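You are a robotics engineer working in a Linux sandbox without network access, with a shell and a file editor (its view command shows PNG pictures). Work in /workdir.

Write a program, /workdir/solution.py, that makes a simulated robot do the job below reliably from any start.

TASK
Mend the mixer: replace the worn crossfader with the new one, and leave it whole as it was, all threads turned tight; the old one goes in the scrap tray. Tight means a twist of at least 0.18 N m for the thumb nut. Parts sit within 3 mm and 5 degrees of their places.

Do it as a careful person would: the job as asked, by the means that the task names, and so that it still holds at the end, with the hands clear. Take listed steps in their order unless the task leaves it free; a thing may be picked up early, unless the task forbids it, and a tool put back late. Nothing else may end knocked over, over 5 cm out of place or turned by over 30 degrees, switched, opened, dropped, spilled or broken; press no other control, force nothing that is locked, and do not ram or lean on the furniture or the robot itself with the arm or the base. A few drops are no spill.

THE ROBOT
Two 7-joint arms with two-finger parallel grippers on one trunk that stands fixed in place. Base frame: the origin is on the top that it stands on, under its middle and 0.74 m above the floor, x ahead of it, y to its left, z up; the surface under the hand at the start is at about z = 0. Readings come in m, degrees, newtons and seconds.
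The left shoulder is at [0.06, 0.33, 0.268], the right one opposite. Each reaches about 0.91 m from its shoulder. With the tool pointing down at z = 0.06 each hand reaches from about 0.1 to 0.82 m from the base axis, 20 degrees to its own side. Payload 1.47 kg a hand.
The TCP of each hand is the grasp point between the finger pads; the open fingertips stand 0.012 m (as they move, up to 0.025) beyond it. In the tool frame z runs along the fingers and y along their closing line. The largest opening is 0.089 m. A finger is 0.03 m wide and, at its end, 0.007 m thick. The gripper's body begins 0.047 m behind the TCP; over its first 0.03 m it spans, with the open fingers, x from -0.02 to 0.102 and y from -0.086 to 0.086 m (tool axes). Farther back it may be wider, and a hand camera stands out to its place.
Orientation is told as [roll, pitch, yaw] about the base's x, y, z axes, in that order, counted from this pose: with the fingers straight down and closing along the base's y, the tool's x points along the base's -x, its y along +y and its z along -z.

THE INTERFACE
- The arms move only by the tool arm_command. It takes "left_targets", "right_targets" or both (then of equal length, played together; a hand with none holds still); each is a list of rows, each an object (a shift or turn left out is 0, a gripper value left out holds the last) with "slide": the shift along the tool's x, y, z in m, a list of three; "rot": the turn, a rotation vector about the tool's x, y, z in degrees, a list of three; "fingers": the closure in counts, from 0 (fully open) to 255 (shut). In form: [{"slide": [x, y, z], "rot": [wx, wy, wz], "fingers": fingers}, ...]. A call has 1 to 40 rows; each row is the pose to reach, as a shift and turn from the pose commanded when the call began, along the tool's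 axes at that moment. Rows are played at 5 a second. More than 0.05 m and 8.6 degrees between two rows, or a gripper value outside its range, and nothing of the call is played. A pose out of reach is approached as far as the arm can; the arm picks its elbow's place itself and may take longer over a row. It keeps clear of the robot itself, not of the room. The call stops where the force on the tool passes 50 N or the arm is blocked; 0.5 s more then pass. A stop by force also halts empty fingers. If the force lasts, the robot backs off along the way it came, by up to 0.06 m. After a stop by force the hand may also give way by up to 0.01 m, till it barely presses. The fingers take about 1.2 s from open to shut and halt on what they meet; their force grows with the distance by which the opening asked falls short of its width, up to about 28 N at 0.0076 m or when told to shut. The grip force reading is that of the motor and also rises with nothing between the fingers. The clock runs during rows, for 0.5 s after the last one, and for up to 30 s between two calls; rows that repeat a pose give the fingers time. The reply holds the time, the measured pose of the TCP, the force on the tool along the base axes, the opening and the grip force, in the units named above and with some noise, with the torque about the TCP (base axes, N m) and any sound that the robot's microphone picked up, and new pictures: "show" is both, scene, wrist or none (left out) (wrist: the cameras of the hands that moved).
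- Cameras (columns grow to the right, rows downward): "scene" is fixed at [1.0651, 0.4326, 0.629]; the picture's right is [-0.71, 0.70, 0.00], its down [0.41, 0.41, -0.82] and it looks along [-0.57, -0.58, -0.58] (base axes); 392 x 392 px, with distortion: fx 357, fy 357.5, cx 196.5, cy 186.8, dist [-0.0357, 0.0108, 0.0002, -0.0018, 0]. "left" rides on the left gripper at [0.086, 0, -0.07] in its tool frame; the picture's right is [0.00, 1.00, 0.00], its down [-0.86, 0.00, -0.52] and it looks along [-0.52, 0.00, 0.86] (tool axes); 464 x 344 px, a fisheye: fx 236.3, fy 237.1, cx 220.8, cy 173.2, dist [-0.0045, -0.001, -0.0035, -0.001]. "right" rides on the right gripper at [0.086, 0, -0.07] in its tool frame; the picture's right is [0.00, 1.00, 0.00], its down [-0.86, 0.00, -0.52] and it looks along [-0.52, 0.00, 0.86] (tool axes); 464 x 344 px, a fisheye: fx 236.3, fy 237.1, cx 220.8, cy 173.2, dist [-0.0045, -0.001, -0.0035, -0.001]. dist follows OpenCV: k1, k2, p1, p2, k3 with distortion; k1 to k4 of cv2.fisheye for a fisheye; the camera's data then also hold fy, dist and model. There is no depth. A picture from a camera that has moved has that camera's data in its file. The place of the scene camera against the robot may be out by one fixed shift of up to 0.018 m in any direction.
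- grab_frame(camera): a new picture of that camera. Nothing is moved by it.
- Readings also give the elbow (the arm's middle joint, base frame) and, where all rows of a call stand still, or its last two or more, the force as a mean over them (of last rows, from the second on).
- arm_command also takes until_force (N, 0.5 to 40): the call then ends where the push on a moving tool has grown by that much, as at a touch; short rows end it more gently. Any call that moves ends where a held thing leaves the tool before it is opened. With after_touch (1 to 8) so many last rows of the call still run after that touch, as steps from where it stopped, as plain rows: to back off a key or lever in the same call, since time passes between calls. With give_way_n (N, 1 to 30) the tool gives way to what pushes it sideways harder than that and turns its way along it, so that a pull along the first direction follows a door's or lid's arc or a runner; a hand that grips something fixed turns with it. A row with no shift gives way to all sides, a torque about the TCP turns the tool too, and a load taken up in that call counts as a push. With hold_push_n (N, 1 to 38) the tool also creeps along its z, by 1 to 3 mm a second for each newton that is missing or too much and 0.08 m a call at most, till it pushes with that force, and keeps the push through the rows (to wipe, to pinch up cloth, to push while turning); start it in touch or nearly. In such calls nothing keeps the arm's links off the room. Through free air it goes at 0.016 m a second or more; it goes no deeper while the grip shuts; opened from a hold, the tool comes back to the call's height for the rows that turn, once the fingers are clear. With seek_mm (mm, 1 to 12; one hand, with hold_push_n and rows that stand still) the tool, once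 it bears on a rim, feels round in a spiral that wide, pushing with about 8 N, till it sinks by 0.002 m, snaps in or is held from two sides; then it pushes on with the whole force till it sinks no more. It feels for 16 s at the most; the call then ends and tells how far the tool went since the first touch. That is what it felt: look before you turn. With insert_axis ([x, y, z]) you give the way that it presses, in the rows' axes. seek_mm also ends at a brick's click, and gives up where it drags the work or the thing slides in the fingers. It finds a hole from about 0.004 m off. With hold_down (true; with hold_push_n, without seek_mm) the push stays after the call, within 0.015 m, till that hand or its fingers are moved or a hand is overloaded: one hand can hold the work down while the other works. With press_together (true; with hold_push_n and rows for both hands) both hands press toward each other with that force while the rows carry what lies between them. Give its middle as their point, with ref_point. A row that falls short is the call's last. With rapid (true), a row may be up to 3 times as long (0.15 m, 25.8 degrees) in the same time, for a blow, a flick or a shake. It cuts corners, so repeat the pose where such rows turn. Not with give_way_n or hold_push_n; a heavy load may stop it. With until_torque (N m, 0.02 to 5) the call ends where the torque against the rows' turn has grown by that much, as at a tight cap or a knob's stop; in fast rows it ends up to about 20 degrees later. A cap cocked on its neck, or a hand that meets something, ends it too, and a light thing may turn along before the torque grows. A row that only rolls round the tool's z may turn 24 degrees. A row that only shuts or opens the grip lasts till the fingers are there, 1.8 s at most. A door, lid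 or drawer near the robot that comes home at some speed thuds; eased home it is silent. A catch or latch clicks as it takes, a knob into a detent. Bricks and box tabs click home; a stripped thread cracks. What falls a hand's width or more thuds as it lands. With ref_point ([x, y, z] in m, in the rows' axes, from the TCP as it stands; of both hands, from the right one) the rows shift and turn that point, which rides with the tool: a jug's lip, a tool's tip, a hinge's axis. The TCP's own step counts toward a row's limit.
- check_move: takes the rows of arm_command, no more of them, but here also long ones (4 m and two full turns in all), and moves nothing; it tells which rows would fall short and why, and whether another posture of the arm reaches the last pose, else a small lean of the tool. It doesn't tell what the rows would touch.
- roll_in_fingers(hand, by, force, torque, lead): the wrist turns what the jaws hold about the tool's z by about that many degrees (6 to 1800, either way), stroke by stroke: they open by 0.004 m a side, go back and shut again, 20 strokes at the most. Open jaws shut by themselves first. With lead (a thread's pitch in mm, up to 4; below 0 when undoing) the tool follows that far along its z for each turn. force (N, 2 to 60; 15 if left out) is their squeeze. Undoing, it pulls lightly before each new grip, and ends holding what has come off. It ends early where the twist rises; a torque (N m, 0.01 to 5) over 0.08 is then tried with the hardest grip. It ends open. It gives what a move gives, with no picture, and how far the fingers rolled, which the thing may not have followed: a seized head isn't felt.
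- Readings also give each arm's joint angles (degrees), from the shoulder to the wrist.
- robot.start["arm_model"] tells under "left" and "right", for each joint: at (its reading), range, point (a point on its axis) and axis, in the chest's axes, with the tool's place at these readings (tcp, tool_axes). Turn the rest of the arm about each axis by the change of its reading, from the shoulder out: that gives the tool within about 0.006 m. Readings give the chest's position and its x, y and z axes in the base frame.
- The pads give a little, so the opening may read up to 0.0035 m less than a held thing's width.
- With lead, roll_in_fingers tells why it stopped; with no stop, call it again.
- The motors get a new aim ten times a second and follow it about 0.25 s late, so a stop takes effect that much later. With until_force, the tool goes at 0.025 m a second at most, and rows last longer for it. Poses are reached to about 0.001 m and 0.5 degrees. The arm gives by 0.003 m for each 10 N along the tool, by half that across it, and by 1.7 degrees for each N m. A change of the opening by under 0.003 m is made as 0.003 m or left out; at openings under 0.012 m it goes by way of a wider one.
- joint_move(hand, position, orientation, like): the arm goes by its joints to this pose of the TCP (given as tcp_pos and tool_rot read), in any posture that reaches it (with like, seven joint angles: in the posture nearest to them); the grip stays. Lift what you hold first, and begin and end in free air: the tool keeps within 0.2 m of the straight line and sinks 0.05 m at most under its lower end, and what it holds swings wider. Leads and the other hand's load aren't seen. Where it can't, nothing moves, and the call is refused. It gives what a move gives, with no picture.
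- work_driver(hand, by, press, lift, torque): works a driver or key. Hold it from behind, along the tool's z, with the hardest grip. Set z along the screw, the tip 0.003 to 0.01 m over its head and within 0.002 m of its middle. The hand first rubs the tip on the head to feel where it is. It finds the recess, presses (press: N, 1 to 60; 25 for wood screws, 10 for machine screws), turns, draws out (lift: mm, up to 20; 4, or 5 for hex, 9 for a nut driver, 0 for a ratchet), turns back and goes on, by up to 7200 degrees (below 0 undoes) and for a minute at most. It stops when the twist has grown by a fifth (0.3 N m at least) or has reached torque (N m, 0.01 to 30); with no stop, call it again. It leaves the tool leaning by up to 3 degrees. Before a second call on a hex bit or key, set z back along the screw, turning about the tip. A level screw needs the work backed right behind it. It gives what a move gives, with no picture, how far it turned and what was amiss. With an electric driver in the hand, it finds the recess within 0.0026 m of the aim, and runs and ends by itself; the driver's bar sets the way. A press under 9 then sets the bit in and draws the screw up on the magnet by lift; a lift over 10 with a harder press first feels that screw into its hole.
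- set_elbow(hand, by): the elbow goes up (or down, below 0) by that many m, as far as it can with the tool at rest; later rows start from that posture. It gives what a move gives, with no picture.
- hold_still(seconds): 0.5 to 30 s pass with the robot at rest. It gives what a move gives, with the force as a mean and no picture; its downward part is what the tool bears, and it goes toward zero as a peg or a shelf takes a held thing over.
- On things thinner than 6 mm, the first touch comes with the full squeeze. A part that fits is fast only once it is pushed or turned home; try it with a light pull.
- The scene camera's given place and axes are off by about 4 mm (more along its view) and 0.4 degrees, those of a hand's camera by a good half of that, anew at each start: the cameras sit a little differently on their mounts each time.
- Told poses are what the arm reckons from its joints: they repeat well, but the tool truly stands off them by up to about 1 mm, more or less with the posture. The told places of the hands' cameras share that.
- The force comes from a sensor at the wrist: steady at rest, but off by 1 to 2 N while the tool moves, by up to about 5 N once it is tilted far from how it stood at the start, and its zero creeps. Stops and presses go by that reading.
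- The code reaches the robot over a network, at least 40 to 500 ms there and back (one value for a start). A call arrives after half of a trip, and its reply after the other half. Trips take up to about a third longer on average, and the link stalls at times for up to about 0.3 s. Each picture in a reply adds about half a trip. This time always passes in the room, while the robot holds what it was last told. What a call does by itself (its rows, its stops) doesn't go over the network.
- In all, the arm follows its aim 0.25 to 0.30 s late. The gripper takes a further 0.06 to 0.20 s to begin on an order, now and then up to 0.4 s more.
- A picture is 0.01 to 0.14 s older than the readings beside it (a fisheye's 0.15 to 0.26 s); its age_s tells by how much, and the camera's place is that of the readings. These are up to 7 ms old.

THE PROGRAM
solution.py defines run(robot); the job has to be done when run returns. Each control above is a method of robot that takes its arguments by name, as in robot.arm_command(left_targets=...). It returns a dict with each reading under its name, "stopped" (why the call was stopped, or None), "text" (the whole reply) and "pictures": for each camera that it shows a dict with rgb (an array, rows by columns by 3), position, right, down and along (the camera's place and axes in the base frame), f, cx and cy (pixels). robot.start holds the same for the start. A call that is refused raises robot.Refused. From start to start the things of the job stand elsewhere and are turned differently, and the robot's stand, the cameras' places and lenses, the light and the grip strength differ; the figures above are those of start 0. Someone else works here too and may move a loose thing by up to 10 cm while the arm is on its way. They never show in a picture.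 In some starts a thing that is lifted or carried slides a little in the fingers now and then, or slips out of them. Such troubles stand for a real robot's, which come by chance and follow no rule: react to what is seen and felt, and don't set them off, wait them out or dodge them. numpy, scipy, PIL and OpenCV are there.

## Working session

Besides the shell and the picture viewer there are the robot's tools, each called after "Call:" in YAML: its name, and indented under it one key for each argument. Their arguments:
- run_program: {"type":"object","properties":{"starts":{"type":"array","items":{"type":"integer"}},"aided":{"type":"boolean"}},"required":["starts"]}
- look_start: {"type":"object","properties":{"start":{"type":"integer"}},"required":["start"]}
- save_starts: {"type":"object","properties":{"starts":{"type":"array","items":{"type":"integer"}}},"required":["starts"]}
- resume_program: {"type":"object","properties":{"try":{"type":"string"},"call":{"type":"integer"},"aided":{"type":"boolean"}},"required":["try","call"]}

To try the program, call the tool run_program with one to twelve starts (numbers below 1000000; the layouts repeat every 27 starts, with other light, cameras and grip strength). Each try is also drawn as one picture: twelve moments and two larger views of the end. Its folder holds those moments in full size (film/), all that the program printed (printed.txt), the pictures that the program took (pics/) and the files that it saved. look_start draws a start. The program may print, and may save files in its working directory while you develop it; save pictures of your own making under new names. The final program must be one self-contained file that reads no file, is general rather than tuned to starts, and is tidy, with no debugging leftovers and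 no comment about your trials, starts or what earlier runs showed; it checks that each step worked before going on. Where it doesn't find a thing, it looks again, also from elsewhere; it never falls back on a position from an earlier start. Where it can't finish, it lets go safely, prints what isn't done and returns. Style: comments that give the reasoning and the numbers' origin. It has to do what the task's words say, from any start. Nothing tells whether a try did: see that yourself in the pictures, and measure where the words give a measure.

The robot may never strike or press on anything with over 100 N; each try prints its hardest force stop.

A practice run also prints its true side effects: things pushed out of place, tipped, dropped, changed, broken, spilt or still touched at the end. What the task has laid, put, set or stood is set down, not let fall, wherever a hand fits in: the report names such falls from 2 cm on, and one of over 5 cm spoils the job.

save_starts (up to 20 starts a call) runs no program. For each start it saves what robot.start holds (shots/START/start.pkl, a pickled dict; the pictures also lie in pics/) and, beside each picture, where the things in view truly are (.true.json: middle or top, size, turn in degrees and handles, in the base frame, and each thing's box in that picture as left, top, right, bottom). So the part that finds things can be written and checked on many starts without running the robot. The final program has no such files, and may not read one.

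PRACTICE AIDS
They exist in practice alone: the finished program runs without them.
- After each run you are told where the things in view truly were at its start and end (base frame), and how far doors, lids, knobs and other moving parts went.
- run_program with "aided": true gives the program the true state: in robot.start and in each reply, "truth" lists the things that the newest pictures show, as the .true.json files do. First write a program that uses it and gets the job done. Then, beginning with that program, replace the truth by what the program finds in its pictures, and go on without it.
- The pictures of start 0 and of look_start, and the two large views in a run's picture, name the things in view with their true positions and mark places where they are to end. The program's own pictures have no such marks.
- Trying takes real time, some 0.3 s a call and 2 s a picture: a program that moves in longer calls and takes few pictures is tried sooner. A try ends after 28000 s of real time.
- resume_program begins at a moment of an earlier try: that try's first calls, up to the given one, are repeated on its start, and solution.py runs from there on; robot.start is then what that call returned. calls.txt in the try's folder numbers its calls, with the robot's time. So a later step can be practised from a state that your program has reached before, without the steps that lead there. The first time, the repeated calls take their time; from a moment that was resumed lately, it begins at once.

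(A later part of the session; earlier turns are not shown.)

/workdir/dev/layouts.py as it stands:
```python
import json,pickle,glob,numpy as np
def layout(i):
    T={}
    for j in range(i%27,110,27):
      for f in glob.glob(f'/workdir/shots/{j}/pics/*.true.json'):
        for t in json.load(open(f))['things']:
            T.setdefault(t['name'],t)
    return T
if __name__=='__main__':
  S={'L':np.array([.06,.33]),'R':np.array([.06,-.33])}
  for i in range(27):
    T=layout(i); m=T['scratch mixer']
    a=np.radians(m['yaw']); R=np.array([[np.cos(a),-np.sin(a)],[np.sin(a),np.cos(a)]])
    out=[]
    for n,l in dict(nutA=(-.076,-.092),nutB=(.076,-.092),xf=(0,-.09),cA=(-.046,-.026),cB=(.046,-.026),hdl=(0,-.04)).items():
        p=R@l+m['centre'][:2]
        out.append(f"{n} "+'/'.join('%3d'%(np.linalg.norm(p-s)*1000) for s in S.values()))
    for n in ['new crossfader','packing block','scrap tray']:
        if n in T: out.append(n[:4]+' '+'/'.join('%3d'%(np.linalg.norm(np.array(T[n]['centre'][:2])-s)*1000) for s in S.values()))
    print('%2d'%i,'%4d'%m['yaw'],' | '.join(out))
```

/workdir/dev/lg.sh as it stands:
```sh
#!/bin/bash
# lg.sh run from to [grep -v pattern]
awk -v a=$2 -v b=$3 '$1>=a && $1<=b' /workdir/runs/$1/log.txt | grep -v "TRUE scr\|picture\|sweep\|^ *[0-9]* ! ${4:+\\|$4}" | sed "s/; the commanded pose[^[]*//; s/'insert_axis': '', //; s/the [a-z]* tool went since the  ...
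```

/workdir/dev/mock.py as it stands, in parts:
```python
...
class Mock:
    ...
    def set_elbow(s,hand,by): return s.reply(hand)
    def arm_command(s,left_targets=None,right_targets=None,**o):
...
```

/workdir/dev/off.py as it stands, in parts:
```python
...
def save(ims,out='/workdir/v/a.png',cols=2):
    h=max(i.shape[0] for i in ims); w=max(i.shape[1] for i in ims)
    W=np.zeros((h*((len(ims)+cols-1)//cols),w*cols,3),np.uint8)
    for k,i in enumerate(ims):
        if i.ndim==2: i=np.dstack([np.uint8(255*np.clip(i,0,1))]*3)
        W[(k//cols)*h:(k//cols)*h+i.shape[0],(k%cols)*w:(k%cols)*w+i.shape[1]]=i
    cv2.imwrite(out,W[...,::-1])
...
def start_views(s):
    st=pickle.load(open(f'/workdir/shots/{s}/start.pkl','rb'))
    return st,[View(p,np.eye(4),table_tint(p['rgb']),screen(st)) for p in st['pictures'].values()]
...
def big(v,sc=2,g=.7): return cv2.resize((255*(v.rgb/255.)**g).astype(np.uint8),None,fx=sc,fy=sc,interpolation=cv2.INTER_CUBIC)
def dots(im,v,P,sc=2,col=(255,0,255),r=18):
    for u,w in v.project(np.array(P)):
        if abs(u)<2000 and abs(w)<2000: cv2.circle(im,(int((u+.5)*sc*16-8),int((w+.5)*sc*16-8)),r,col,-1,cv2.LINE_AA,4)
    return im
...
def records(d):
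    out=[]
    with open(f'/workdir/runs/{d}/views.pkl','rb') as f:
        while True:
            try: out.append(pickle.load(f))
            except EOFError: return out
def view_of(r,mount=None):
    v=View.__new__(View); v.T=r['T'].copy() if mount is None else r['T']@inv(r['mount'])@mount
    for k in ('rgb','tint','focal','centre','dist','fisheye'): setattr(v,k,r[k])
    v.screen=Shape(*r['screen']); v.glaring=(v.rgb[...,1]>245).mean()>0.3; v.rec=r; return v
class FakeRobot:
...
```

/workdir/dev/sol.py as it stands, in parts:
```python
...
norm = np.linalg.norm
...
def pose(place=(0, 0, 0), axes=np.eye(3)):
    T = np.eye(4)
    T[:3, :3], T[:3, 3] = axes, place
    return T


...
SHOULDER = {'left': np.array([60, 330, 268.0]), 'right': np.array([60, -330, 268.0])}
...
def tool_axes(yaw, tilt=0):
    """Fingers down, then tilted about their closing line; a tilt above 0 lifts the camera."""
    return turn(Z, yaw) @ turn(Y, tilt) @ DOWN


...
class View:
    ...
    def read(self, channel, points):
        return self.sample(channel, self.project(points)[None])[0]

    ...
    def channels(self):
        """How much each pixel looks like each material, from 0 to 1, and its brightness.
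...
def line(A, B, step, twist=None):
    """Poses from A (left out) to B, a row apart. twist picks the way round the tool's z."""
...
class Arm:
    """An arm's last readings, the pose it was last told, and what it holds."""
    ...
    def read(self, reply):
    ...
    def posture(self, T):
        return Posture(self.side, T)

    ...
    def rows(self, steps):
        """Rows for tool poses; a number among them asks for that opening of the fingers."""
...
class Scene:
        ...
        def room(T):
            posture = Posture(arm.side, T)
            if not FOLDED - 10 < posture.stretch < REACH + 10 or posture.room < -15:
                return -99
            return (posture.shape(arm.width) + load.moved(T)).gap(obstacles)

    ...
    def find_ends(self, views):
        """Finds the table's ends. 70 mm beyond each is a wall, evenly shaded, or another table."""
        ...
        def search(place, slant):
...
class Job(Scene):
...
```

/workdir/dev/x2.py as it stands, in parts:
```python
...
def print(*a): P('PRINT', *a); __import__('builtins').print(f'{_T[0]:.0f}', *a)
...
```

View /workdir/v/a.png

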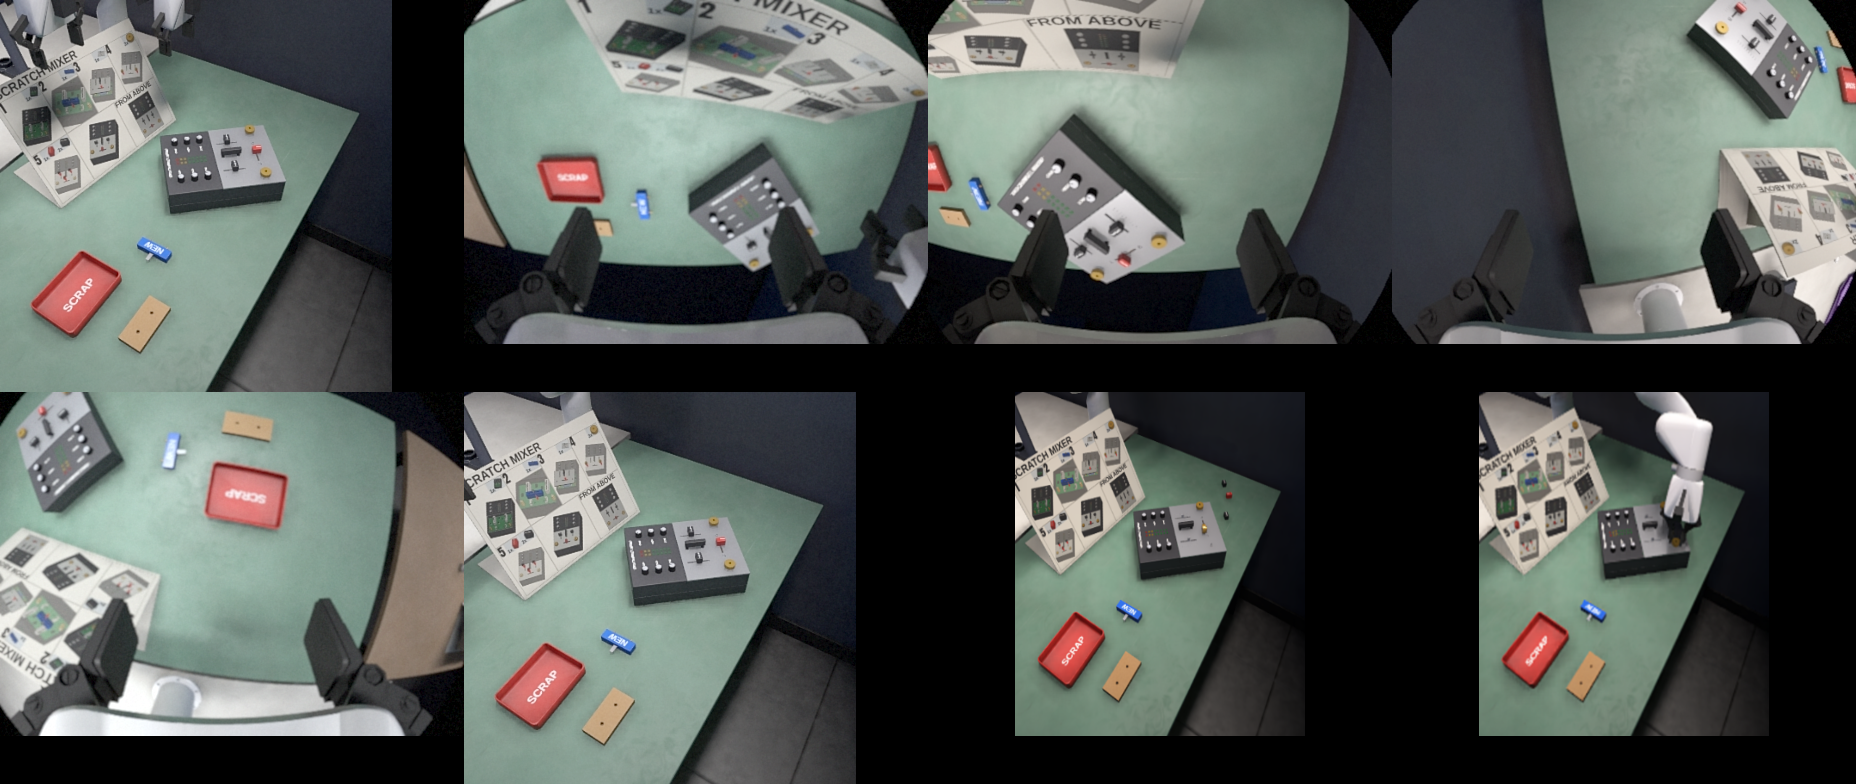

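```bash
cd /workdir && cat > dev/p1.py <<'EOF'

def run(robot):
    arm = Arm(robot, 'left')
    def show(tag, r=None):
        P = arm.posture(arm.T)
        print(tag, 'tcp', arm.T[:3, 3].round(), 'elbow', arm.elbow.round(), 'off', (arm.elbow - P.elbow).round(), 'j', (r or robot.start)['left_joint angles'][:4], (r or {}).get('stopped'), (r or {}).get('time'))
    goal = pose((430, 380, 380)) @ tool_axes(170, 22)
    def go(goal, n=2):
        L = line(arm.aim, goal, 42)
        for k in range(0, len(L), n):
            r = robot.arm_command(left_targets=arm.rows(L[k:k + n])); arm.read(r); arm.aim = L[k:k + n][-1]; show('rows', r)
            if r['stopped']: return
            if norm(arm.elbow - arm.posture(arm.T).elbow) > 30:
                r = robot.set_elbow(hand='left', by=0.1); arm.read(r); show('  set', r)
    go(goal); go(pose((340, 376, 380)) @ tool_axes(180)); go(pose((600, 50, 380)) @ tool_axes(-95), 4); go(goal, 3)
EOF
cat dev/sol.py dev/p1.py > solution.py
```

```text
(no output)
```

Call:
resume_program:
  try: "022_start61"
  call: 237

```text
start 61: the program ran to its end; ended at 596 s after 17 calls; force stops 0; side effects: none; picture: runs/024_start61/film.png
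truly, at the start (base frame, m): scratch mixer middle [0.63, 0.02, 0.045], turned 131.0 degrees; fader plate middle [0.677, 0.06, 0.085], turned 131.0 degrees; new crossfader middle [0.62, -0.251, 0.009], turned 1.0 degrees; thumb nut middle [0.749, 0.022, 0.082], turned 131.0 degrees; thumb nut middle [0.65, 0.137, 0.082], turned 131.0 degrees; channel fader cap middle [0.679, 0.002, 0.086], turned 131.0 degrees; channel fader cap middle [0.619, 0.072, 0.086], turned 131.0 degrees; crossfader cap middle [0.698, 0.078, 0.086], turned 131.0 degrees; scrap top [0.55, -0.41, 0.004], turned 90.0 degrees; leaflet middle [0.293, -0.045, 0.133], turned 83.0 degrees
truly, at the end (base frame, m): scratch mixer middle [0.63, 0.02, 0.045], turned 131.0 degrees; fader plate middle [0.677, 0.06, 0.085], turned 131.0 degrees; new crossfader middle [0.62, -0.251, 0.009], turned 1.0 degrees; thumb nut middle [0.707, 0.057, 0.087], turned 125.0 degrees; thumb nut middle [0.65, 0.137, 0.082], turned 131.0 degrees; channel fader cap middle [0.721, 0.23, 0.009], turned 131.0 degrees; channel fader cap middle [0.648, 0.379, 0.009], turned 130.0 degrees; crossfader cap middle [0.691, 0.329, 0.009], turned 131.0 degrees; worn crossfader middle [0.698, 0.079, 0.063], turned 131.0 degrees; scrap top [0.55, -0.41, 0.004], turned 90.0 degrees; scrap tray middle [0.55, -0.41, 0.015], turned 90.0 degrees
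rows tcp [487. 276. 379.] elbow [ 16. 391. 556.] off [11. 55. -5.] j [37.3, -23.2, -24.2, 117.0] None 570.3
  set tcp [487. 276. 380.] elbow [ 17. 390. 556.] off [11. 53. -5.] j [37.3, -23.1, -24.3, 116.8] None 571.4
rows tcp [459. 328. 380.] elbow [-28. 424. 536.] off [ 10.  97. -13.] j [36.2, -34.3, -27.3, 124.8] None 572.7
  set tcp [459. 328. 380.] elbow [-33. 397. 543.] off [ 4. 70. -6.] j [26.6, -31.9, -20.7, 124.8] None 574.0
rows tcp [435. 372. 380.] elbow [-70. 409. 524.] off [ -5. 102. -13.] j [23.4, -39.8, -23.4, 130.4] stopped in row 2 (left hand): the arm was blocked; the commanded pose is now the measured one 576.2
rows tcp [375. 367. 381.] elbow [-68. 397. 528.] off [-2. 86. -9.] j [20.7, -38.5, -19.0, 124.7] None 577.4
  set tcp [375. 367. 380.] elbow [-69. 368. 534.] off [-4. 57. -3.] j [11.2, -36.7, -13.1, 124.8] None 578.8
rows tcp [345. 365. 381.] elbow [-68. 363. 535.] off [-3. 50. -3.] j [10.1, -36.2, -11.4, 122.9] None 579.8
  set tcp [345. 365. 381.] elbow [-67. 363. 535.] off [-3. 49. -3.] j [10.1, -36.0, -11.3, 122.7] None 580.9
rows tcp [444. 250. 381.] elbow [ 33. 331. 564.] off [-1. -4. -1.] j [8.1, -15.3, 2.6, 107.6] None 583.4
rows tcp [543. 135. 382.] elbow [161. 298. 546.] off [ 3.  7. -0.] j [12.6, 10.7, 10.5, 78.5] None 585.0
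rows tcp [611.  56. 381.] elbow [284. 221. 432.] off [ 4. -2. -6.] j [24.2, 46.6, 7.9, 22.3] None 587.5
rows tcp [568. 138. 380.] elbow [155. 298. 548.] off [ 1.  4. -0.] j [16.0, 9.7, 5.5, 81.5] None 589.4
rows tcp [525. 219. 379.] elbow [ 68. 327. 566.] off [-0. -1.  0.] j [11.3, -8.5, 1.7, 104.4] None 590.8
rows tcp [482. 301. 379.] elbow [ -5. 348. 558.] off [ 2. 15. -0.] j [10.4, -23.2, -6.2, 119.7] None 593.0
rows tcp [438. 383. 377.] elbow [-69. 372. 533.] off [-10.  69.  -6.] j [11.3, -36.6, -17.4, 130.4] None 594.7
  set tcp [439. 383. 377.] elbow [-65. 335. 538.] off [-6. 32. -2.] j [-1.3, -34.9, -8.5, 130.3] None 596.0
```

```bash
cd /workdir && python3 - <<'EOF'
import sys; sys.path.insert(0,'dev')
from off import *
for n in range(27):
    st,V=start_views(n); j=Job(FakeRobot()); j.find_ends(V)
    print(n,*[f"{h[0]} tcp {np.multiply(st[h+'_tcp_pos'],1000).round()} el {np.multiply(st[h+'_elbow'],1000).round()} end {j.ends[h]:.0f}" for h in SHOULDER], j.room.halves[-2:,2]>500)
EOF
```

```text
0 l tcp [416. 203. 320.] el [ 25. 375. 560.] end 570 r tcp [ 361. -152.  321.] el [  33. -425.  549.] end -670 [ True False]
1 l tcp [356. 295. 335.] el [-13. 492. 507.] end 670 r tcp [379. -96. 313.] el [  43. -359.  564.] end -590 [ True False]
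2 l tcp [317. 230. 374.] el [ -1. 489. 512.] end 770 r tcp [ 665. -330.  216.] el [ 256. -452.  456.] end -470 [ True False]
3 l tcp [367. 135. 318.] el [ 45. 414. 553.] end 680 r tcp [ 376. -110.  364.] el [  47. -377.  562.] end -580 [ True False]
4 l tcp [352. 170. 349.] el [ 26. 440. 543.] end 570 r tcp [ 375. -115.  296.] el [  47. -388.  560.] end -680 [ True False]
5 l tcp [294. 654. 281.] el [  0. 347. 559.] end 670 r tcp [384. -76. 324.] el [  52. -344.  565.] end -580 [ True False]
6 l tcp [348. 179. 352.] el [  4. 424. 545.] end 670 r tcp [ 372. -120.  326.] el [  41. -389.  559.] end -580 [ True False]
7 l tcp [376. 110. 353.] el [ 30. 358. 563.] end 480 r tcp [ 414. -207.  305.] el [  75. -467.  532.] end -760 [ True False]
8 l tcp [326. 628. 354.] el [ 51. 305. 565.] end 670 r tcp [ 362. -149.  347.] el [  31. -415.  552.] end -560 [ True False]
9 l tcp [439. 252. 314.] el [ 57. 442. 544.] end 680 r tcp [ 440. -146.  297.] el [  93. -395.  557.] end -570 [ True False]
10 l tcp [376. 111. 311.] el [ 46. 382. 561.] end 560 r tcp [ 324. -220.  374.] el [   5. -481.  519.] end -680 [ True False]
11 l tcp [332. 624. 332.] el [ 45. 308. 565.] end 680 r tcp [ 375. -112.  306.] el [  38. -374.  562.] end -570 [ True False]
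12 l tcp [358. 158. 329.] el [ 27. 424. 548.] end 670 r tcp [ 435. -158.  282.] el [  92. -409.  553.] end -570 [ True False]
13 l tcp [333. 207. 354.] el [ 11. 474. 524.] end 670 r tcp [387. -66. 337.] el [  53. -333.  566.] end -580 [ True False]
14 l tcp [391. 248. 355.] el [ 57. 496. 515.] end 680 r tcp [387. -64. 309.] el [  55. -333.  566.] end -580 [ True False]
15 l tcp [416. 202. 310.] el [ 39. 403. 556.] end 660 r tcp [ 550. -330.  310.] el [ 154. -480.  508.] end -570 [ True False]
16 l tcp [347. 183. 349.] el [ 35. 466. 532.] end 670 r tcp [ 445. -127.  289.] el [  76. -338.  565.] end -550 [ True False]
17 l tcp [417. 272. 331.] el [ 44. 473. 529.] end 770 r tcp [319. -36. 372.] el [  35. -349.  564.] end -470 [ True False]
18 l tcp [379. 265. 296.] el [ 18. 490. 515.] end 670 r tcp [383. -83. 368.] el [  50. -346.  565.] end -570 [ True False]
19 l tcp [388. 560. 374.] el [ 53. 303. 564.] end 580 r tcp [ 351. -174.  354.] el [  26. -443.  541.] end -670 [ True False]
20 l tcp [420. 193. 306.] el [ 32. 370. 562.] end 680 r tcp [ 368. -132.  312.] el [  44. -410.  554.] end -570 [ True False]
21 l tcp [338. 197. 363.] el [ -6. 438. 537.] end 570 r tcp [ 431. -167.  277.] el [  89. -422.  550.] end -670 [ True False]
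22 l tcp [362. 151. 313.] el [ 33. 424. 549.] end 670 r tcp [ 368. -137.  325.] el [  40. -412.  554.] end -580 [ True False]
23 l tcp [317. 229. 375.] el [  4. 492. 512.] end 740 r tcp [389. -41. 330.] el [  67. -321.  565.] end -470 [ True False]
24 l tcp [341. 192. 348.] el [-13. 423. 541.] end 670 r tcp [ 666. -331.  216.] el [ 247. -415.  483.] end -570 [ True False]
25 l tcp [318.  41. 369.] el [ 32. 353. 564.] end 470 r tcp [ 371. -277.  304.] el [  31. -527.  489.] end -780 [False  True]
26 l tcp [378. 267. 307.] el [ 41. 521. 495.] end 680 r tcp [386. -66. 308.] el [  53. -334.  566.] end -580 [ True False]
```

```bash
cd /workdir && W=150 dev/lg.sh 022_start62 600 735 " r set_el\| l set_el\| [3-9]r \| view " | head -100
```

```text
 600 #310 l 1r (610.9 29.4 158.1) (0 6 123) F(0.0 1.3 -0.8) Tz -0.01 w31.9 j7 -30 
 602 PRINT Trying again: the worn crossfader slipped from the fingers
 602 > scrap worn crossfader
 602 > fetch worn crossfader
 602 > find worn crossfader left (612.2 27.1 112.2) yaw -56.6 up (0.00 0.00 -1.00)
 603 recognise worn crossfader 0 starts 0.00 None
 603 TRUE worn crossfader (666 -135 9) -176.0 90
 603 recognise worn crossfader 0 starts 0.00 None
 603 TRUE worn crossfader (666 -135 9) -176.0 90
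 608 recognise worn crossfader 0 starts 0.00 None
 608 TRUE worn crossfader (666 -135 9) -176.0 90
 608 recognise worn crossfader 78 starts 0.84 (537.0 53.8 67.3) yaw 128.8 up (0.49 0.87 0.06)
 608 TRUE worn crossfader (666 -135 9) -176.0 90
 608 > recover
 615 #317 l 1r (624.2 32.2 187.8) (-0 0 23) F(-0.3 1.3 -0.6) Tz 0.01 w46.1 j7 -123 
 616 PRINT Trying again: no hand can get at the worn crossfader
 616 > scrap worn crossfader
 616 > fetch worn crossfader
 616 > find worn crossfader left None
 619 recognise worn crossfader 1 starts 0.00 None
 619 TRUE worn crossfader (666 -135 9) -176.0 90
 619 recognise worn crossfader 13 starts 0.46 (538.7 93.7 92.5) yaw 39.9
 619 TRUE worn crossfader (666 -135 9) -176.0 90
 629 recognise worn crossfader 13 starts 0.68 (534.4 52.4 67.3) yaw 123.5 up (0.49 0.87 0.06)
 629 TRUE worn crossfader (666 -135 9) -176.0 90
 629 recognise worn crossfader 78 starts 0.00 None
 629 TRUE worn crossfader (666 -135 9) -176.0 90
 653 #334 r 1r (470.0 -77.3 91.5) (0 0 180) F(0.4 0.3 -0.4) Tz 0.00 w36.0 j7 38 
 653 recognise worn crossfader 1 starts 0.00 None
 653 TRUE worn crossfader (666 -135 9) -176.0 90
 653 recognise worn crossfader 13 starts 0.00 None
 653 TRUE worn crossfader (666 -135 9) -176.0 90
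 658 recognise worn crossfader 13 starts 0.27 (496.8 -62.3 9.0) yaw -5.4 up (0.00 1.00 0.00)
 658 TRUE worn crossfader (666 -135 9) -176.0 90
 658 recognise worn crossfader 78 starts 0.59 (454.9 -58.1 -12.9) yaw 172.7 up (-0.83 -0.18 0.53)
 658 TRUE worn crossfader (666 -135 9) -176.0 90
 667 recognise worn crossfader 1 starts 0.00 None
 667 TRUE worn crossfader (666 -135 9) -176.0 90
 667 recognise worn crossfader 13 starts 0.99 (666.6 -124.9 9.0) yaw 2.8 up (-0.00 1.00 0.00)
 667 TRUE worn crossfader (666 -135 9) -176.0 90
 680 recognise worn crossfader 13 starts 0.70 (669.3 -129.7 9.0) yaw -1.9 up (0.00 1.00 0.00)
 680 TRUE worn crossfader (666 -135 9) -176.0 90
 680 recognise worn crossfader 78 starts 0.77 (683.1 -203.1 31.6) yaw 102.0 up (0.56 -0.81 -0.15)
 680 TRUE worn crossfader (666 -135 9) -176.0 90
 690 recognise worn crossfader 1 starts 0.00 None
 690 TRUE worn crossfader (666 -135 9) -176.0 90
 690 recognise worn crossfader 13 starts 0.93 (669.7 -130.0 9.0) yaw 3.7 up (0.00 1.00 0.00)
 690 TRUE worn crossfader (666 -135 9) -176.0 90
 701 recognise worn crossfader 13 starts 0.81 (668.1 -129.3 9.0) yaw 3.3 up (0.00 1.00 0.00)
 701 TRUE worn crossfader (666 -135 9) -176.0 90
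 701 recognise worn crossfader 78 starts 0.97 (667.6 -129.0 11.0) yaw 2.9 up (-0.05 0.99 0.10)
 701 TRUE worn crossfader (666 -135 9) -176.0 90
 717 > grasp left grip(w40 (-5.1 21.4 9.2) z(0.41 -0.91 -0.00)) worn crossfader
 726 #364 l 1r (651.7 -133.4 67.2) (7 21 -174) F(-0.2 1.1 -0.4) Tz -0.08 w54.8 j7 64 
 730 #366 l 1r (664.0 -135.7 35.9) (7 21 -174) F(0.1 1.2 -0.2) Tz -0.09 w24.1 j7 63 
 730 > recover
 731 #367 l 1r (664.0 -135.8 35.9) (7 21 -174) F(-0.1 1.0 -0.5) Tz -0.07 w38.3 j7 63 
 732 PRINT Trying again: the fingers did not close on the worn crossfader
 732 > scrap worn crossfader
 732 > fetch worn crossfader
 732 > find worn crossfader left (664.0 -136.2 33.4) yaw 5.5 up (0.36 0.10 -0.93)
 735 recognise worn crossfader 1 starts 1.19 (665.8 -137.2 11.0) yaw 4.8 up (-0.05 0.99 0.10)
 735 TRUE worn crossfader (667 -143 9) -175.0 90
 735 > grasp left grip(w40 (-5.1 21.4 9.2) z(0.41 -0.91 -0.00)) worn crossfader
```

```bash
cd /workdir && grep -n "view \|recognise" runs/022_start62/log.txt | awk '$2>=600 && $2<=702' | cut -c1-120 | head -40; python3 - <<'EOF'
import sys; sys.path.insert(0,'dev')
from off import *
R=records('022_start62'); ims=[]
ks=[k for k,r in enumerate(R) if 602<=r['t']<=612]
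for k in ks:
    v=view_of(R[k]); ims+= [dots(big(v,1),v,[(537,54,67)],1,r=60), v.channels['brown']]
save(ims,cols=4)
EOF
```

```text
508: 603       view 27 left
509: 603       recognise worn crossfader 0 starts 0.00 None
514: 603       recognise worn crossfader 0 starts 0.00 None
519: 608       view 28 left
523: 608       recognise worn crossfader 0 starts 0.00 None
536: 608       recognise worn crossfader 78 starts 0.84 (537.0 53.8 67.3) yaw 128.8 up (0.49 0.87 0.06)
549: 619       view 29 left
550: 619       recognise worn crossfader 1 starts 0.00 None
555: 619       recognise worn crossfader 13 starts 0.46 (538.7 93.7 92.5) yaw 39.9 up (0.00 0.00 1.00)
562: 629       view 30 left
566: 629       recognise worn crossfader 13 starts 0.68 (534.4 52.4 67.3) yaw 123.5 up (0.49 0.87 0.06)
579: 629       recognise worn crossfader 78 starts 0.00 None
583: 638       view 31 left
595: 653       view 32 right
596: 653       recognise worn crossfader 1 starts 0.00 None
601: 653       recognise worn crossfader 13 starts 0.00 None
606: 658       view 33 right
610: 658       recognise worn crossfader 13 starts 0.27 (496.8 -62.3 9.0) yaw -5.4 up (0.00 1.00 0.00)
623: 658       recognise worn crossfader 78 starts 0.59 (454.9 -58.1 -12.9) yaw 172.7 up (-0.83 -0.18 0.53)
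627: 667       view 34 right
628: 667       recognise worn crossfader 1 starts 0.00 None
633: 667       recognise worn crossfader 13 starts 0.99 (666.6 -124.9 9.0) yaw 2.8 up (-0.00 1.00 0.00)
642: 680       view 35 right
646: 680       recognise worn crossfader 13 starts 0.70 (669.3 -129.7 9.0) yaw -1.9 up (0.00 1.00 0.00)
659: 680       recognise worn crossfader 78 starts 0.77 (683.1 -203.1 31.6) yaw 102.0 up (0.56 -0.81 -0.15)
664: 690       view 36 right
665: 690       recognise worn crossfader 1 starts 0.00 None
670: 690       recognise worn crossfader 13 starts 0.93 (669.7 -130.0 9.0) yaw 3.7 up (0.00 1.00 0.00)
678: 701       view 37 right
682: 701       recognise worn crossfader 13 starts 0.81 (668.1 -129.3 9.0) yaw 3.3 up (0.00 1.00 0.00)
695: 701       recognise worn crossfader 78 starts 0.97 (667.6 -129.0 11.0) yaw 2.9 up (-0.05 0.99 0.10)
```

View /workdir/v/a.png

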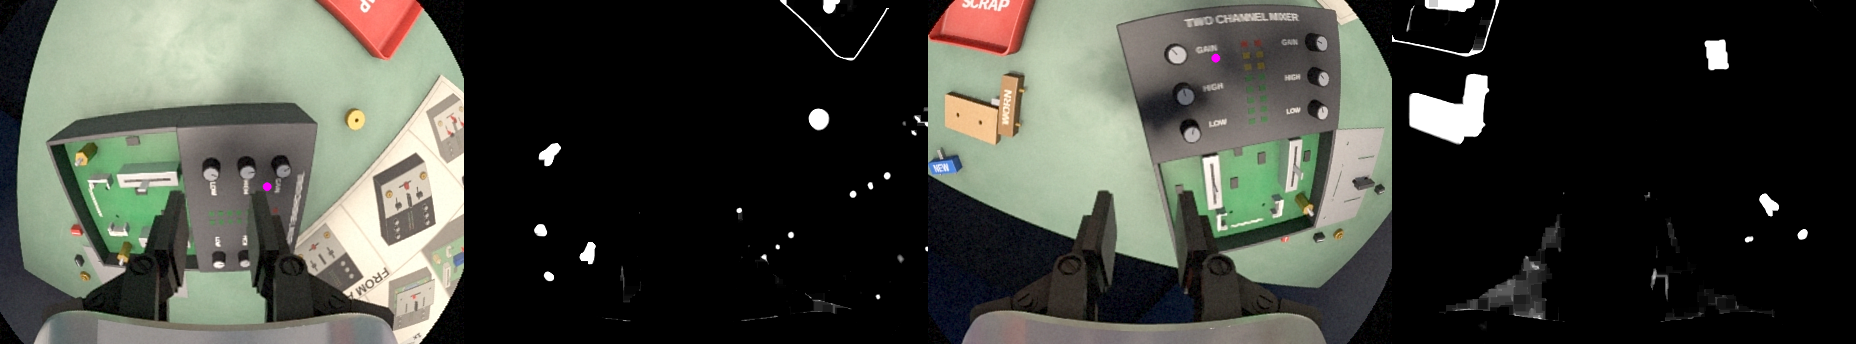

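```bash
cd /workdir && python3 - <<'EOF'
import glob,re
tot=0;n=0
for d in sorted(glob.glob('runs/0[12]*_start*')):
    try: L=open(d+'/log.txt').read().split('\n')
    except: continue
    if d[5:8]<'012': continue
    end=[l for l in L if 'PRINT' in l]; last=max([int(l.split()[0]) for l in L if l.strip() and l.split()[0].isdigit()] or [0]); tot+=last; n+=1
    for i,l in enumerate(L):
        if 'PRINT Trying again' in l and 'slipped' in l:
            prev=[x for x in L[max(0,i-25):i]]
            if any('INJECT' in x for x in prev): continue
            calls=[x for x in prev if re.search(r'#\d+ [lr] \d+r',x)]
            k=max(j for j,x in enumerate(prev) if '> recover' in x) if any('> recover' in x for x in prev) else 0
            c=[x for x in prev[:k] if re.search(r'#\d+ [lr] ',x)][-1:]
            st=[x for x in prev[:k] if '> ' in x and 'grasp' not in x][-1:]
            print(d[5:],l.split('again:')[1][:28],'|',' '.join(st[0].split()[1:4]) if st else '', '|',re.sub(r' +',' ',c[0])[:150] if c else '', '|', end[-1].split('PRINT')[1][:30])
print(n,'runs',tot,'s')
EOF
```

```text
014_start0  the thumb nut slipped from  | > offer left |  754 #304 l 5r (710.0 130.5 103.7) (-0 0 -65) F(0.1 0.0 0.2) Tz 0.02 w25.3 j7 126 {'hold_push_n': 5, 'insert_axis': '', 'seek_mm': 4} row 5: it sank a |  Stopped: the thumb nut is not
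015_start38  the thumb nut slipped from  |  |  |  Stopped: the mixer is not whe
016_start29  the new crossfader slipped  |  |  |  The crossfader is replaced.
020_start62  the thumb nut slipped from  |  |  |   find
021_start61  the channel fader cap slipp | > set_down left |  240 #118 l 16r (657.7 349.1 148.9) (-0 0 130) F(0.1 0.4 -0.6) Tz 0.00 w0.0 j7 -47 row 11: the held thing left the tool; the commanded pose is now the |  Stopped: there is no room for
022_start70  the fader plate slipped fro | > find fader |  994 #543 l 3r (671.2 365.5 61.9) (0 0 -142) F(-1.8 -0.1 -1.0) Tz -0.01 w0.0 j7 28 row 3: the held thing left the tool; the commanded pose is now the  |  The crossfader is replaced.
022_start80  the thumb nut slipped from  |  |  338 #167 r 3r (444.1 -156.5 56.0) (0 -32 79) F(-0.1 -0.1 -0.3) Tz -0.06 w0.0 j7 57 row 3: the held thing left the tool; the commanded pose is now the |  Stopped: the thumb nut slippe
022_start80  the thumb nut slipped from  |  |  514 #255 r 3r (655.4 -279.7 53.7) (0 -0 172) F(0.2 -0.7 -0.4) Tz -0.01 w15.2 j7 13  |  Stopped: the thumb nut slippe
56 runs 45228 s
```

```bash
cd /workdir && grep -l "left the tool" runs/*/log.txt | tr '\n' ' '; echo; for f in $(grep -l "left the tool" runs/*/log.txt); do grep -B3 "left the tool" $f | grep -v INJECT | grep "left the tool" | sed "s|^|$(dirname $f | cut -c6-) |" | sed 's/  */ /g' | cut -c1-140; done; ls runs/*/log.txt | wc -l; W=170 dev/lg.sh 022_start80 305 345 " r set_el\| l set_el\| view " | head -50;  W=170 dev/lg.sh 022_start80 500 520 " r set_el\| l set_el\| view " | head -30
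```

```text
runs/010_start0/log.txt runs/014_start0/log.txt runs/015_start31/log.txt runs/015_start38/log.txt runs/016_start29/log.txt runs/016_start37/log.txt runs/016_start45/log.txt runs/020_start39/log.txt runs/020_start62/log.txt runs/021_start61/log.txt runs/022_start70/log.txt runs/022_start80/log.txt 
010_start0 778 l go (599.7 419.7 150.1) F(0.1 0.2 -0.2) T(-0.02 0.04 0.01) w0.0 j7 42 (-0.2 0.0 0.6) (0.1 -0.1 0.0) stopped in row 4 (left h
010_start0 780 l go (610.3 389.6 149.0) F(-0.2 -0.1 0.1) T(0.02 -0.01 0.00) w0.0 j7 51 (-98.7 261.7 5.6) (0.1 -0.0 -55.3) stopped in row 1 (
014_start0 762 #307 l 13r (510.2 -110.3 51.9) (0 0 -110) F(-0.1 0.1 0.1) Tz 0.01 w0.0 j7 112 {'until_force': 3.5} row 1: the held thing left
015_start31 711 #264 r 3r (371.2 -310.8 112.4) (-0 -58 60) F(0.7 3.8 0.2) Tz -0.16 w59.2 j7 32 row 3: the held thing left the tool; the comm
015_start31 740 #276 r 3r (369.7 -313.0 111.5) (-4 -61 64) F(0.8 4.1 -0.4) Tz -0.18 w61.7 j7 26 row 3: the held thing left the tool; the com
015_start31 768 #288 r 3r (371.6 -311.1 111.7) (-0 -58 60) F(0.8 4.0 -0.2) Tz -0.17 w60.1 j7 31 row 3: the held thing left the tool; the com
015_start31 796 #300 r 3r (372.0 -311.9 112.6) (-0 -58 60) F(1.0 4.2 -0.1) Tz -0.15 w60.5 j7 32 row 3: the held thing left the tool; the com
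015_start38 398 #155 l 38r (690.4 120.6 140.1) (0 0 -112) F(0.6 0.3 0.2) Tz 0.00 w0.0 j7 81 row 7: the held thing left the tool; the command
016_start29 606 #226 r 22r (459.7 -277.6 96.5) (-30 -30 109) F(0.4 -0.4 -0.5) Tz 0.04 w38.3 j7 9 row 17: the held thing left the tool; the c
016_start37 1211 #438 r 8r (500.1 -428.7 113.2) (-0 -0 165) F(0.2 1.7 -0.9) Tz -0.01 w36.4 j7 1 row 1: the held thing left the tool; the com
016_start37 1219 #444 r 8r (500.7 -435.5 185.0) (0 0 164) F(-0.6 -0.5 -1.1) Tz -0.01 w50.8 j7 3 row 3: the held thing left the tool; the com
016_start37 1227 #450 r 8r (500.4 -434.8 176.3) (0 0 164) F(-0.4 -0.2 -0.7) Tz 0.00 w65.2 j7 2 row 3: the held thing left the tool; the comm
016_start37 1235 #456 r 8r (500.6 -434.9 94.8) (0 0 164) F(0.3 -0.3 -1.0) Tz 0.00 w85.6 j7 1 row 1: the held thing left the tool; the comman
016_start45 640 #264 r 3r (654.3 144.4 76.0) (2 -22 82) F(0.4 0.4 0.8) Tz -0.01 w33.3 j7 118 row 3: the held thing left the tool; the comman
020_start39 710 #280 r 22r (752.1 -160.7 206.8) (-0 16 -151) F(0.3 -0.3 -0.4) Tz 0.02 w0.0 j7 -19 row 5: the held thing left the tool; the c
020_start62 395 #163 l 15r (640.8 371.5 139.6) (0 -0 -54) F(-0.3 0.2 -0.4) Tz -0.01 w0.0 j7 107 row 5: the held thing left the tool; the com
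021_start61 240 #118 l 16r (657.7 349.1 148.9) (-0 0 130) F(0.1 0.4 -0.6) Tz 0.00 w0.0 j7 -47 row 11: the held thing left the tool; the comm
022_start70 994 #543 l 3r (671.2 365.5 61.9) (0 0 -142) F(-1.8 -0.1 -1.0) Tz -0.01 w0.0 j7 28 row 3: the held thing left the tool; the comma
022_start80 338 #167 r 3r (444.1 -156.5 56.0) (0 -32 79) F(-0.1 -0.1 -0.3) Tz -0.06 w0.0 j7 57 row 3: the held thing left the tool; the comm
69
 305 #151 l 1r (461.2 -145.1 140.6) (-0 -0 -110) F(-0.2 -0.1 0.4) Tz -0.03 w38.9 j7 115 
 306 #152 l 3r (461.8 -145.2 170.1) (-0 -0 -110) F(-0.4 0.1 0.4) Tz -0.02 w38.9 j7 115 
 306 PRINT Trying again: the thumb nut slipped from the fingers
 306 > put_aside thumb nut
 306 > fetch thumb nut
 306 > find thumb nut right None
 309 #153 l 8r (440.3 -89.0 378.8) (-0 -0 -115) F(-0.7 0.3 0.3) Tz -0.04 w38.9 j7 110 
 312 #154 l 8r (388.2 224.9 380.1) (-0 -0 -150) F(0.1 0.0 0.3) Tz -0.02 w38.9 j7 60 
 314 #155 l 7r (341.1 500.6 380.4) (0 -0 180) F(0.0 0.1 0.2) Tz -0.02 w38.9 j7 7 
 320 #157 r 8r (434.5 -201.6 377.2) (-0 0 -180) F(-0.2 -0.5 0.1) Tz 0.00 w0.0 j7 17 
 322 #158 r 8r (433.1 -202.2 63.0) (-0 0 -180) F(0.1 -1.0 -0.1) Tz -0.01 w0.0 j7 20 
 324 #159 r 1r (433.1 -202.2 63.0) (-0 0 180) F(0.4 0.0 0.0) Tz -0.01 w35.9 j7 20 
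 324 recognise thumb nut 0 starts 0.00 None
 324 TRUE thumb nut (445 -148 8) -83.0 180
 324 TRUE thumb nut (723 144 82) 36.0 0
 324 recognise thumb nut 16 starts 1.17 (445.7 -147.5 7.5) yaw 1.0 up (0.00 0.00 -1.00)
 324 TRUE thumb nut (445 -148 8) -83.0 180
 324 TRUE thumb nut (723 144 82) 36.0 0
 327 #161 r 8r (438.4 -177.8 109.6) (0 0 141) F(0.2 -0.4 0.1) Tz 0.00 w35.9 j7 61 
 329 #162 r 8r (446.7 -139.3 109.9) (-0 0 80) F(0.4 -0.3 0.3) Tz 0.00 w35.9 j7 128 
 329 recognise thumb nut 32 starts 0.93 (445.8 -147.5 7.5) yaw -10.8 up (0.00 0.00 -1.00)
 329 TRUE thumb nut (445 -148 8) -83.0 180
 329 TRUE thumb nut (723 144 82) 36.0 0
 329 > grasp right grip(w25 (-0.0 7.3 -24.7) z(0.00 -0.53 0.85)) thumb nut
 333 #164 r 7r (440.6 -174.1 59.9) (0 -32 79) F(0.3 -0.1 -0.2) Tz -0.02 w35.9 j7 56 
 335 #165 r 7r (443.8 -156.5 31.2) (0 -32 79) F(0.4 0.1 -0.1) Tz -0.01 w35.9 j7 51 {'until_force': 6} 
 337 #166 r 1r (443.8 -156.6 31.2) (0 -32 79) F(0.4 -0.3 0.2) Tz -0.02 w24.8 j7 51 
 337 grasped grip(w25 (-0.0 9.3 -23.7) z(0.00 -0.53 0.85))
 338 #167 r 3r (444.1 -156.5 56.0) (0 -32 79) F(-0.1 -0.1 -0.3) Tz -0.06 w0.0 j7 57 row 3: the held thing left the tool
 338 > recover
 340 #168 r 1r (444.1 -156.5 55.8) (0 -32 79) F(-0.3 -0.1 -0.4) Tz -0.07 w38.9 j7 57 
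 342 #169 r 3r (441.3 -171.2 81.5) (0 -32 79) F(0.3 -0.2 -0.3) Tz -0.02 w38.9 j7 62 
 342 PRINT Trying again: the thumb nut slipped from the fingers
 342 > put_aside thumb nut
 342 > fetch thumb nut
 342 > find thumb nut right (444.5 -154.5 32.2) yaw -101.0 up (-0.53 0.00 -0.85)
 344 #170 r 3r (448.6 -132.9 108.5) (0 -32 79) F(0.2 0.3 -0.1) Tz -0.04 w38.9 j7 71 
 344 recognise thumb nut 0 starts 0.00 None
 344 TRUE thumb nut (445 -148 8) -83.0 180
 344 TRUE thumb nut (723 144 82) 36.0 0
 344 recognise thumb nut 32 starts 1.01 (445.7 -146.5 7.5) yaw -2.5 up (0.00 0.00 -1.00)
 344 TRUE thumb nut (445 -148 8) -83.0 180
 344 TRUE thumb nut (723 144 82) 36.0 0
 501 #248 r 7r (660.9 -298.6 79.3) (0 -0 -63) F(-0.2 0.0 0.3) Tz 0.00 w38.9 j7 -102 
 501 recognise thumb nut 32 starts 0.81 (656.0 -279.2 12.4) yaw 81.8 up (0.00 -1.00 -0.00)
 501 TRUE thumb nut (651 -280 10) -169.0 38
 501 TRUE thumb nut (723 144 82) 36.0 0
 501 > grasp right grip(w25 (0.0 -15.8 -0.0) z(0.00 1.00 0.00)) thumb nut
 505 #250 r 6r (659.4 -292.0 79.8) (0 0 -110) F(0.2 -0.4 0.3) Tz 0.00 w38.9 j7 -59 
 507 #251 r 6r (657.1 -284.1 79.9) (-0 0 -157) F(-0.2 -0.4 0.0) Tz 0.00 w38.9 j7 -15 
 509 #252 r 6r (656.1 -279.4 62.8) (0 0 172) F(-0.1 -0.2 0.2) Tz 0.01 w38.9 j7 14 
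 511 #253 r 7r (656.0 -279.5 28.5) (0 -0 172) F(0.1 -0.3 0.3) Tz 0.01 w38.9 j7 14 {'until_force': 6} 
 512 #254 r 1r (656.1 -279.4 28.6) (0 -0 172) F(0.0 0.0 0.7) Tz 0.01 w23.3 j7 14 
 512 grasped grip(w25 (-0.0 -16.2 -0.1) z(0.00 1.00 0.00))
 514 #255 r 3r (655.4 -279.7 53.7) (0 -0 172) F(0.2 -0.7 -0.4) Tz -0.01 w15.2 j7 13 
 514 > recover
 515 #256 r 1r (655.6 -279.7 53.9) (0 0 172) F(0.0 -0.3 0.1) Tz 0.00 w38.9 j7 13 
 516 #257 r 3r (655.3 -279.9 84.5) (0 0 172) F(0.0 -0.1 0.1) Tz 0.00 w38.9 j7 13 
 516 PRINT Trying again: the thumb nut slipped from the fingers
 516 > put_aside thumb nut
 516 > fetch thumb nut
 516 > find thumb nut right (655.3 -279.7 28.2) yaw -8.0 up (0.00 0.00 -1.00)
 518 #258 r 3r (629.9 -276.0 79.9) (0 0 172) F(0.0 -0.1 0.5) Tz 0.00 w38.9 j7 14 
 518 recognise thumb nut 0 starts 0.00 None
 518 TRUE thumb nut (540 -261 13) -9.0 90
 518 TRUE thumb nut (723 144 82) 36.0 0
 518 recognise thumb nut 0 starts 0.00 None
 518 TRUE thumb nut (540 -261 13) -9.0 90
 518 TRUE thumb nut (723 144 82) 36.0 0
```

```bash
cd /workdir && W=150 dev/lg.sh 022_start80 344 500 " r set_el\| l set_el\| view \|(723 144\| [4-9]r .*j7 [-0-9]* *$" | head -100
```

```text
 344 #170 r 3r (448.6 -132.9 108.5) (0 -32 79) F(0.2 0.3 -0.1) Tz -0.04 w38.9 j7 71 
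 344 recognise thumb nut 0 starts 0.00 None
 344 TRUE thumb nut (445 -148 8) -83.0 180
 344 recognise thumb nut 32 starts 1.01 (445.7 -146.5 7.5) yaw -2.5 up (0.00 0.00 -1.00)
 344 TRUE thumb nut (445 -148 8) -83.0 180
 354 recognise thumb nut 32 starts 1.08 (446.2 -146.4 7.5) yaw -1.5 up (0.00 0.00 -1.00)
 354 TRUE thumb nut (445 -148 8) -83.0 180
 354 > grasp right grip(w25 (0.0 0.0 -20.7) z(0.00 -0.00 1.00)) thumb nut
 360 #178 r 7r (446.0 -146.1 27.7) (-0 -0 -92) F(0.1 -0.2 0.4) Tz 0.02 w38.9 j7 -60 {'until_force': 6} 
 362 #179 r 1r (445.9 -146.1 27.9) (-0 -0 -92) F(0.1 -0.5 0.4) Tz 0.01 w25.2 j7 -60 
 362 grasped grip(w25 (0.0 -0.3 -20.4) z(0.00 -0.00 1.00))
 363 #180 r 3r (446.2 -145.4 53.0) (-0 -0 -92) F(-0.2 -0.5 -0.4) Tz 0.01 w25.2 j7 -61 
 363 > park right function
 363 > set_down right (540.0 -190.0 7.5) yaw -1.5 up (0.00 0.00 -1.00)
 369 #182 r 13r (540.0 -188.7 27.9) (-0 -0 -92) F(0.0 -0.3 0.5) Tz 0.01 w25.2 j7 -69 {'until_force': 3.5} row 10: TOUCH
 370 #183 r 1r (540.0 -188.7 27.8) (-0 -0 -92) F(0.4 -0.5 0.2) Tz 0.01 w39.2 j7 -69 
 372 #184 r 3r (540.3 -189.2 57.7) (0 -0 -92) F(0.4 -0.4 -0.2) Tz 0.00 w39.2 j7 -69 
 372 > find thumb nut right (536.2 -195.2 32.2) yaw -121.5 up (-0.53 0.00 -0.85)
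 381 recognise thumb nut 1 starts 1.25 (540.8 -189.3 7.5) yaw -1.7 up (-0.00 0.00 -1.00)
 381 TRUE thumb nut (540 -190 8) -84.0 180
 381 > grasp right grip(w25 (-3.6 6.3 -24.7) z(0.26 -0.46 0.85)) thumb nut
 386 #191 r 7r (537.3 -195.1 32.2) (-0 -32 58) F(-0.2 -0.2 0.3) Tz -0.06 w39.2 j7 60 {'until_force': 6} 
 387 #192 r 1r (537.3 -195.3 32.3) (-0 -32 58) F(-0.2 0.2 0.1) Tz -0.06 w25.2 j7 60 
 387 grasped grip(w25 (-3.5 6.0 -24.8) z(0.26 -0.46 0.85))
 388 #193 r 3r (537.1 -195.9 56.9) (-0 -32 58) F(-0.2 -0.2 -0.5) Tz -0.06 w25.2 j7 67 
 388 > set_down right (640.0 -280.0 19.6) yaw -177.4 up (-0.50 0.86 -0.10)
 396 #194 r 25r (639.9 -303.9 56.7) (-0 52 -91) F(0.1 0.2 -0.4) Tz -0.05 w25.2 j7 -131 
 396 PRINT INJECT drop thumb nut [ 640. -280. 47.]
 397 #195 r 1r (639.8 -303.9 56.6) (-0 52 -91) F(-0.1 0.2 0.1) Tz -0.07 w37.4 j7 -131 
 398 #196 r 2r (639.8 -303.9 56.6) (-0 52 -91) F(0.1 0.2 0.1) Tz -0.05 w37.4 j7 -131 
 400 #197 r 1r (639.8 -303.9 56.5) (-0 52 -91) F(0.2 0.1 0.0) Tz -0.05 w0.0 j7 -131 
 400 > recover
 401 #198 r 1r (639.8 -303.9 56.5) (-0 52 -91) F(0.1 0.1 -0.1) Tz -0.05 w38.9 j7 -131 
 402 #199 r 3r (639.4 -328.2 75.0) (-0 52 -91) F(0.3 0.1 0.3) Tz -0.03 w38.9 j7 -130 
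 402 PRINT Trying again: the thumb nut slipped from the fingers
 402 > put_aside thumb nut
 402 > fetch thumb nut
 402 > find thumb nut right (639.9 -272.7 32.2) yaw 92.4 up (-0.53 -0.00 -0.85)
 408 recognise thumb nut 0 starts 0.00 None
 408 TRUE thumb nut (641 -259 8) 117.0 180
 408 recognise thumb nut 32 starts 1.26 (642.3 -259.1 7.5) yaw 10.5 up (0.00 0.00 -1.00)
 408 TRUE thumb nut (641 -259 8) 117.0 180
 421 recognise thumb nut 32 starts 0.99 (642.2 -259.1 7.5) yaw -7.7 up (0.00 0.00 -1.00)
 421 TRUE thumb nut (641 -259 8) 117.0 180
 421 > grasp right grip(w25 (-3.6 6.3 -24.7) z(0.26 -0.46 0.85)) thumb nut
 427 #211 r 7r (637.9 -265.1 32.2) (-0 -32 52) F(-0.3 -0.2 0.2) Tz -0.06 w38.9 j7 74 {'until_force': 6} 
 428 #212 r 1r (637.7 -265.1 32.2) (-0 -32 52) F(-0.3 -0.2 0.4) Tz -0.05 w25.5 j7 74 
 428 grasped grip(w25 (-3.7 6.5 -24.7) z(0.26 -0.46 0.85))
 430 #213 r 3r (637.4 -265.3 56.5) (-0 -32 52) F(0.0 -0.1 -0.5) Tz -0.05 w25.5 j7 78 
 430 > set_down right (640.0 -280.0 19.1) yaw 12.5 up (-0.50 0.86 -0.10)
 441 #218 r 13r (636.1 -257.9 27.5) (-0 52 99) F(-0.2 -0.2 1.3) Tz 0.05 w25.5 j7 130 {'until_force': 3.5} row 10: TOUCH
 443 #219 r 1r (636.4 -256.8 28.4) (-0 52 99) F(-0.3 -0.6 0.6) Tz 0.06 w39.2 j7 130 
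 444 #220 r 3r (632.5 -232.6 47.5) (-0 52 99) F(-0.4 -0.7 0.6) Tz 0.08 w39.2 j7 129 
 444 > find thumb nut right (641.5 -288.4 32.2) yaw -77.5 up (-0.53 -0.00 -0.85)
 449 recognise thumb nut 0 starts 0.00 None
 449 TRUE thumb nut (637 -277 13) 176.0 90
 449 recognise thumb nut 32 starts 0.99 (637.7 -275.5 12.4) yaw -10.8 up (-0.00 1.00 0.00)
 449 TRUE thumb nut (637 -277 13) 176.0 90
 461 recognise thumb nut 32 starts 0.70 (638.4 -276.7 12.4) yaw -11.8 up (-0.00 1.00 0.00)
 461 TRUE thumb nut (637 -277 13) 176.0 90
 461 > grasp right grip(w25 (-0.0 19.8 7.3) z(0.00 -0.85 -0.53)) thumb nut
 475 #234 r 7r (637.1 -281.8 33.1) (0 -32 78) F(0.0 -0.2 0.3) Tz -0.04 w39.2 j7 62 {'until_force': 6} 
 476 #235 r 1r (637.0 -282.0 33.2) (0 -32 78) F(-0.2 0.1 0.7) Tz -0.05 w26.3 j7 62 
 476 grasped grip(w25 (-0.0 20.8 5.5) z(0.00 -0.85 -0.53))
 478 #236 r 3r (636.6 -282.7 58.2) (0 -32 78) F(0.1 0.0 -0.2) Tz -0.04 w26.3 j7 64 
 478 > set_down right (650.0 -290.0 21.5) yaw -13.4 up (-0.00 0.10 0.99)
 486 #240 r 13r (655.2 -268.9 27.2) (0 52 77) F(0.2 -0.3 1.1) Tz 0.03 w26.3 j7 126 {'until_force': 3.5} row 11: TOUCH
 488 #241 r 1r (655.2 -268.9 27.2) (0 52 77) F(0.0 -0.2 0.7) Tz 0.03 w38.9 j7 126 
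 489 #242 r 3r (659.9 -246.4 45.1) (0 52 77) F(0.1 0.0 0.5) Tz 0.02 w38.9 j7 125 
 489 > find thumb nut right (650.5 -288.5 28.2) yaw 16.6 up (0.00 0.00 -1.00)
 496 recognise thumb nut 0 starts 0.00 None
 496 TRUE thumb nut (651 -280 10) -169.0 38
 496 recognise thumb nut 16 starts 0.82 (650.5 -276.7 12.4) yaw 47.0 up (0.00 1.00 0.00)
 496 TRUE thumb nut (651 -280 10) -169.0 38
```

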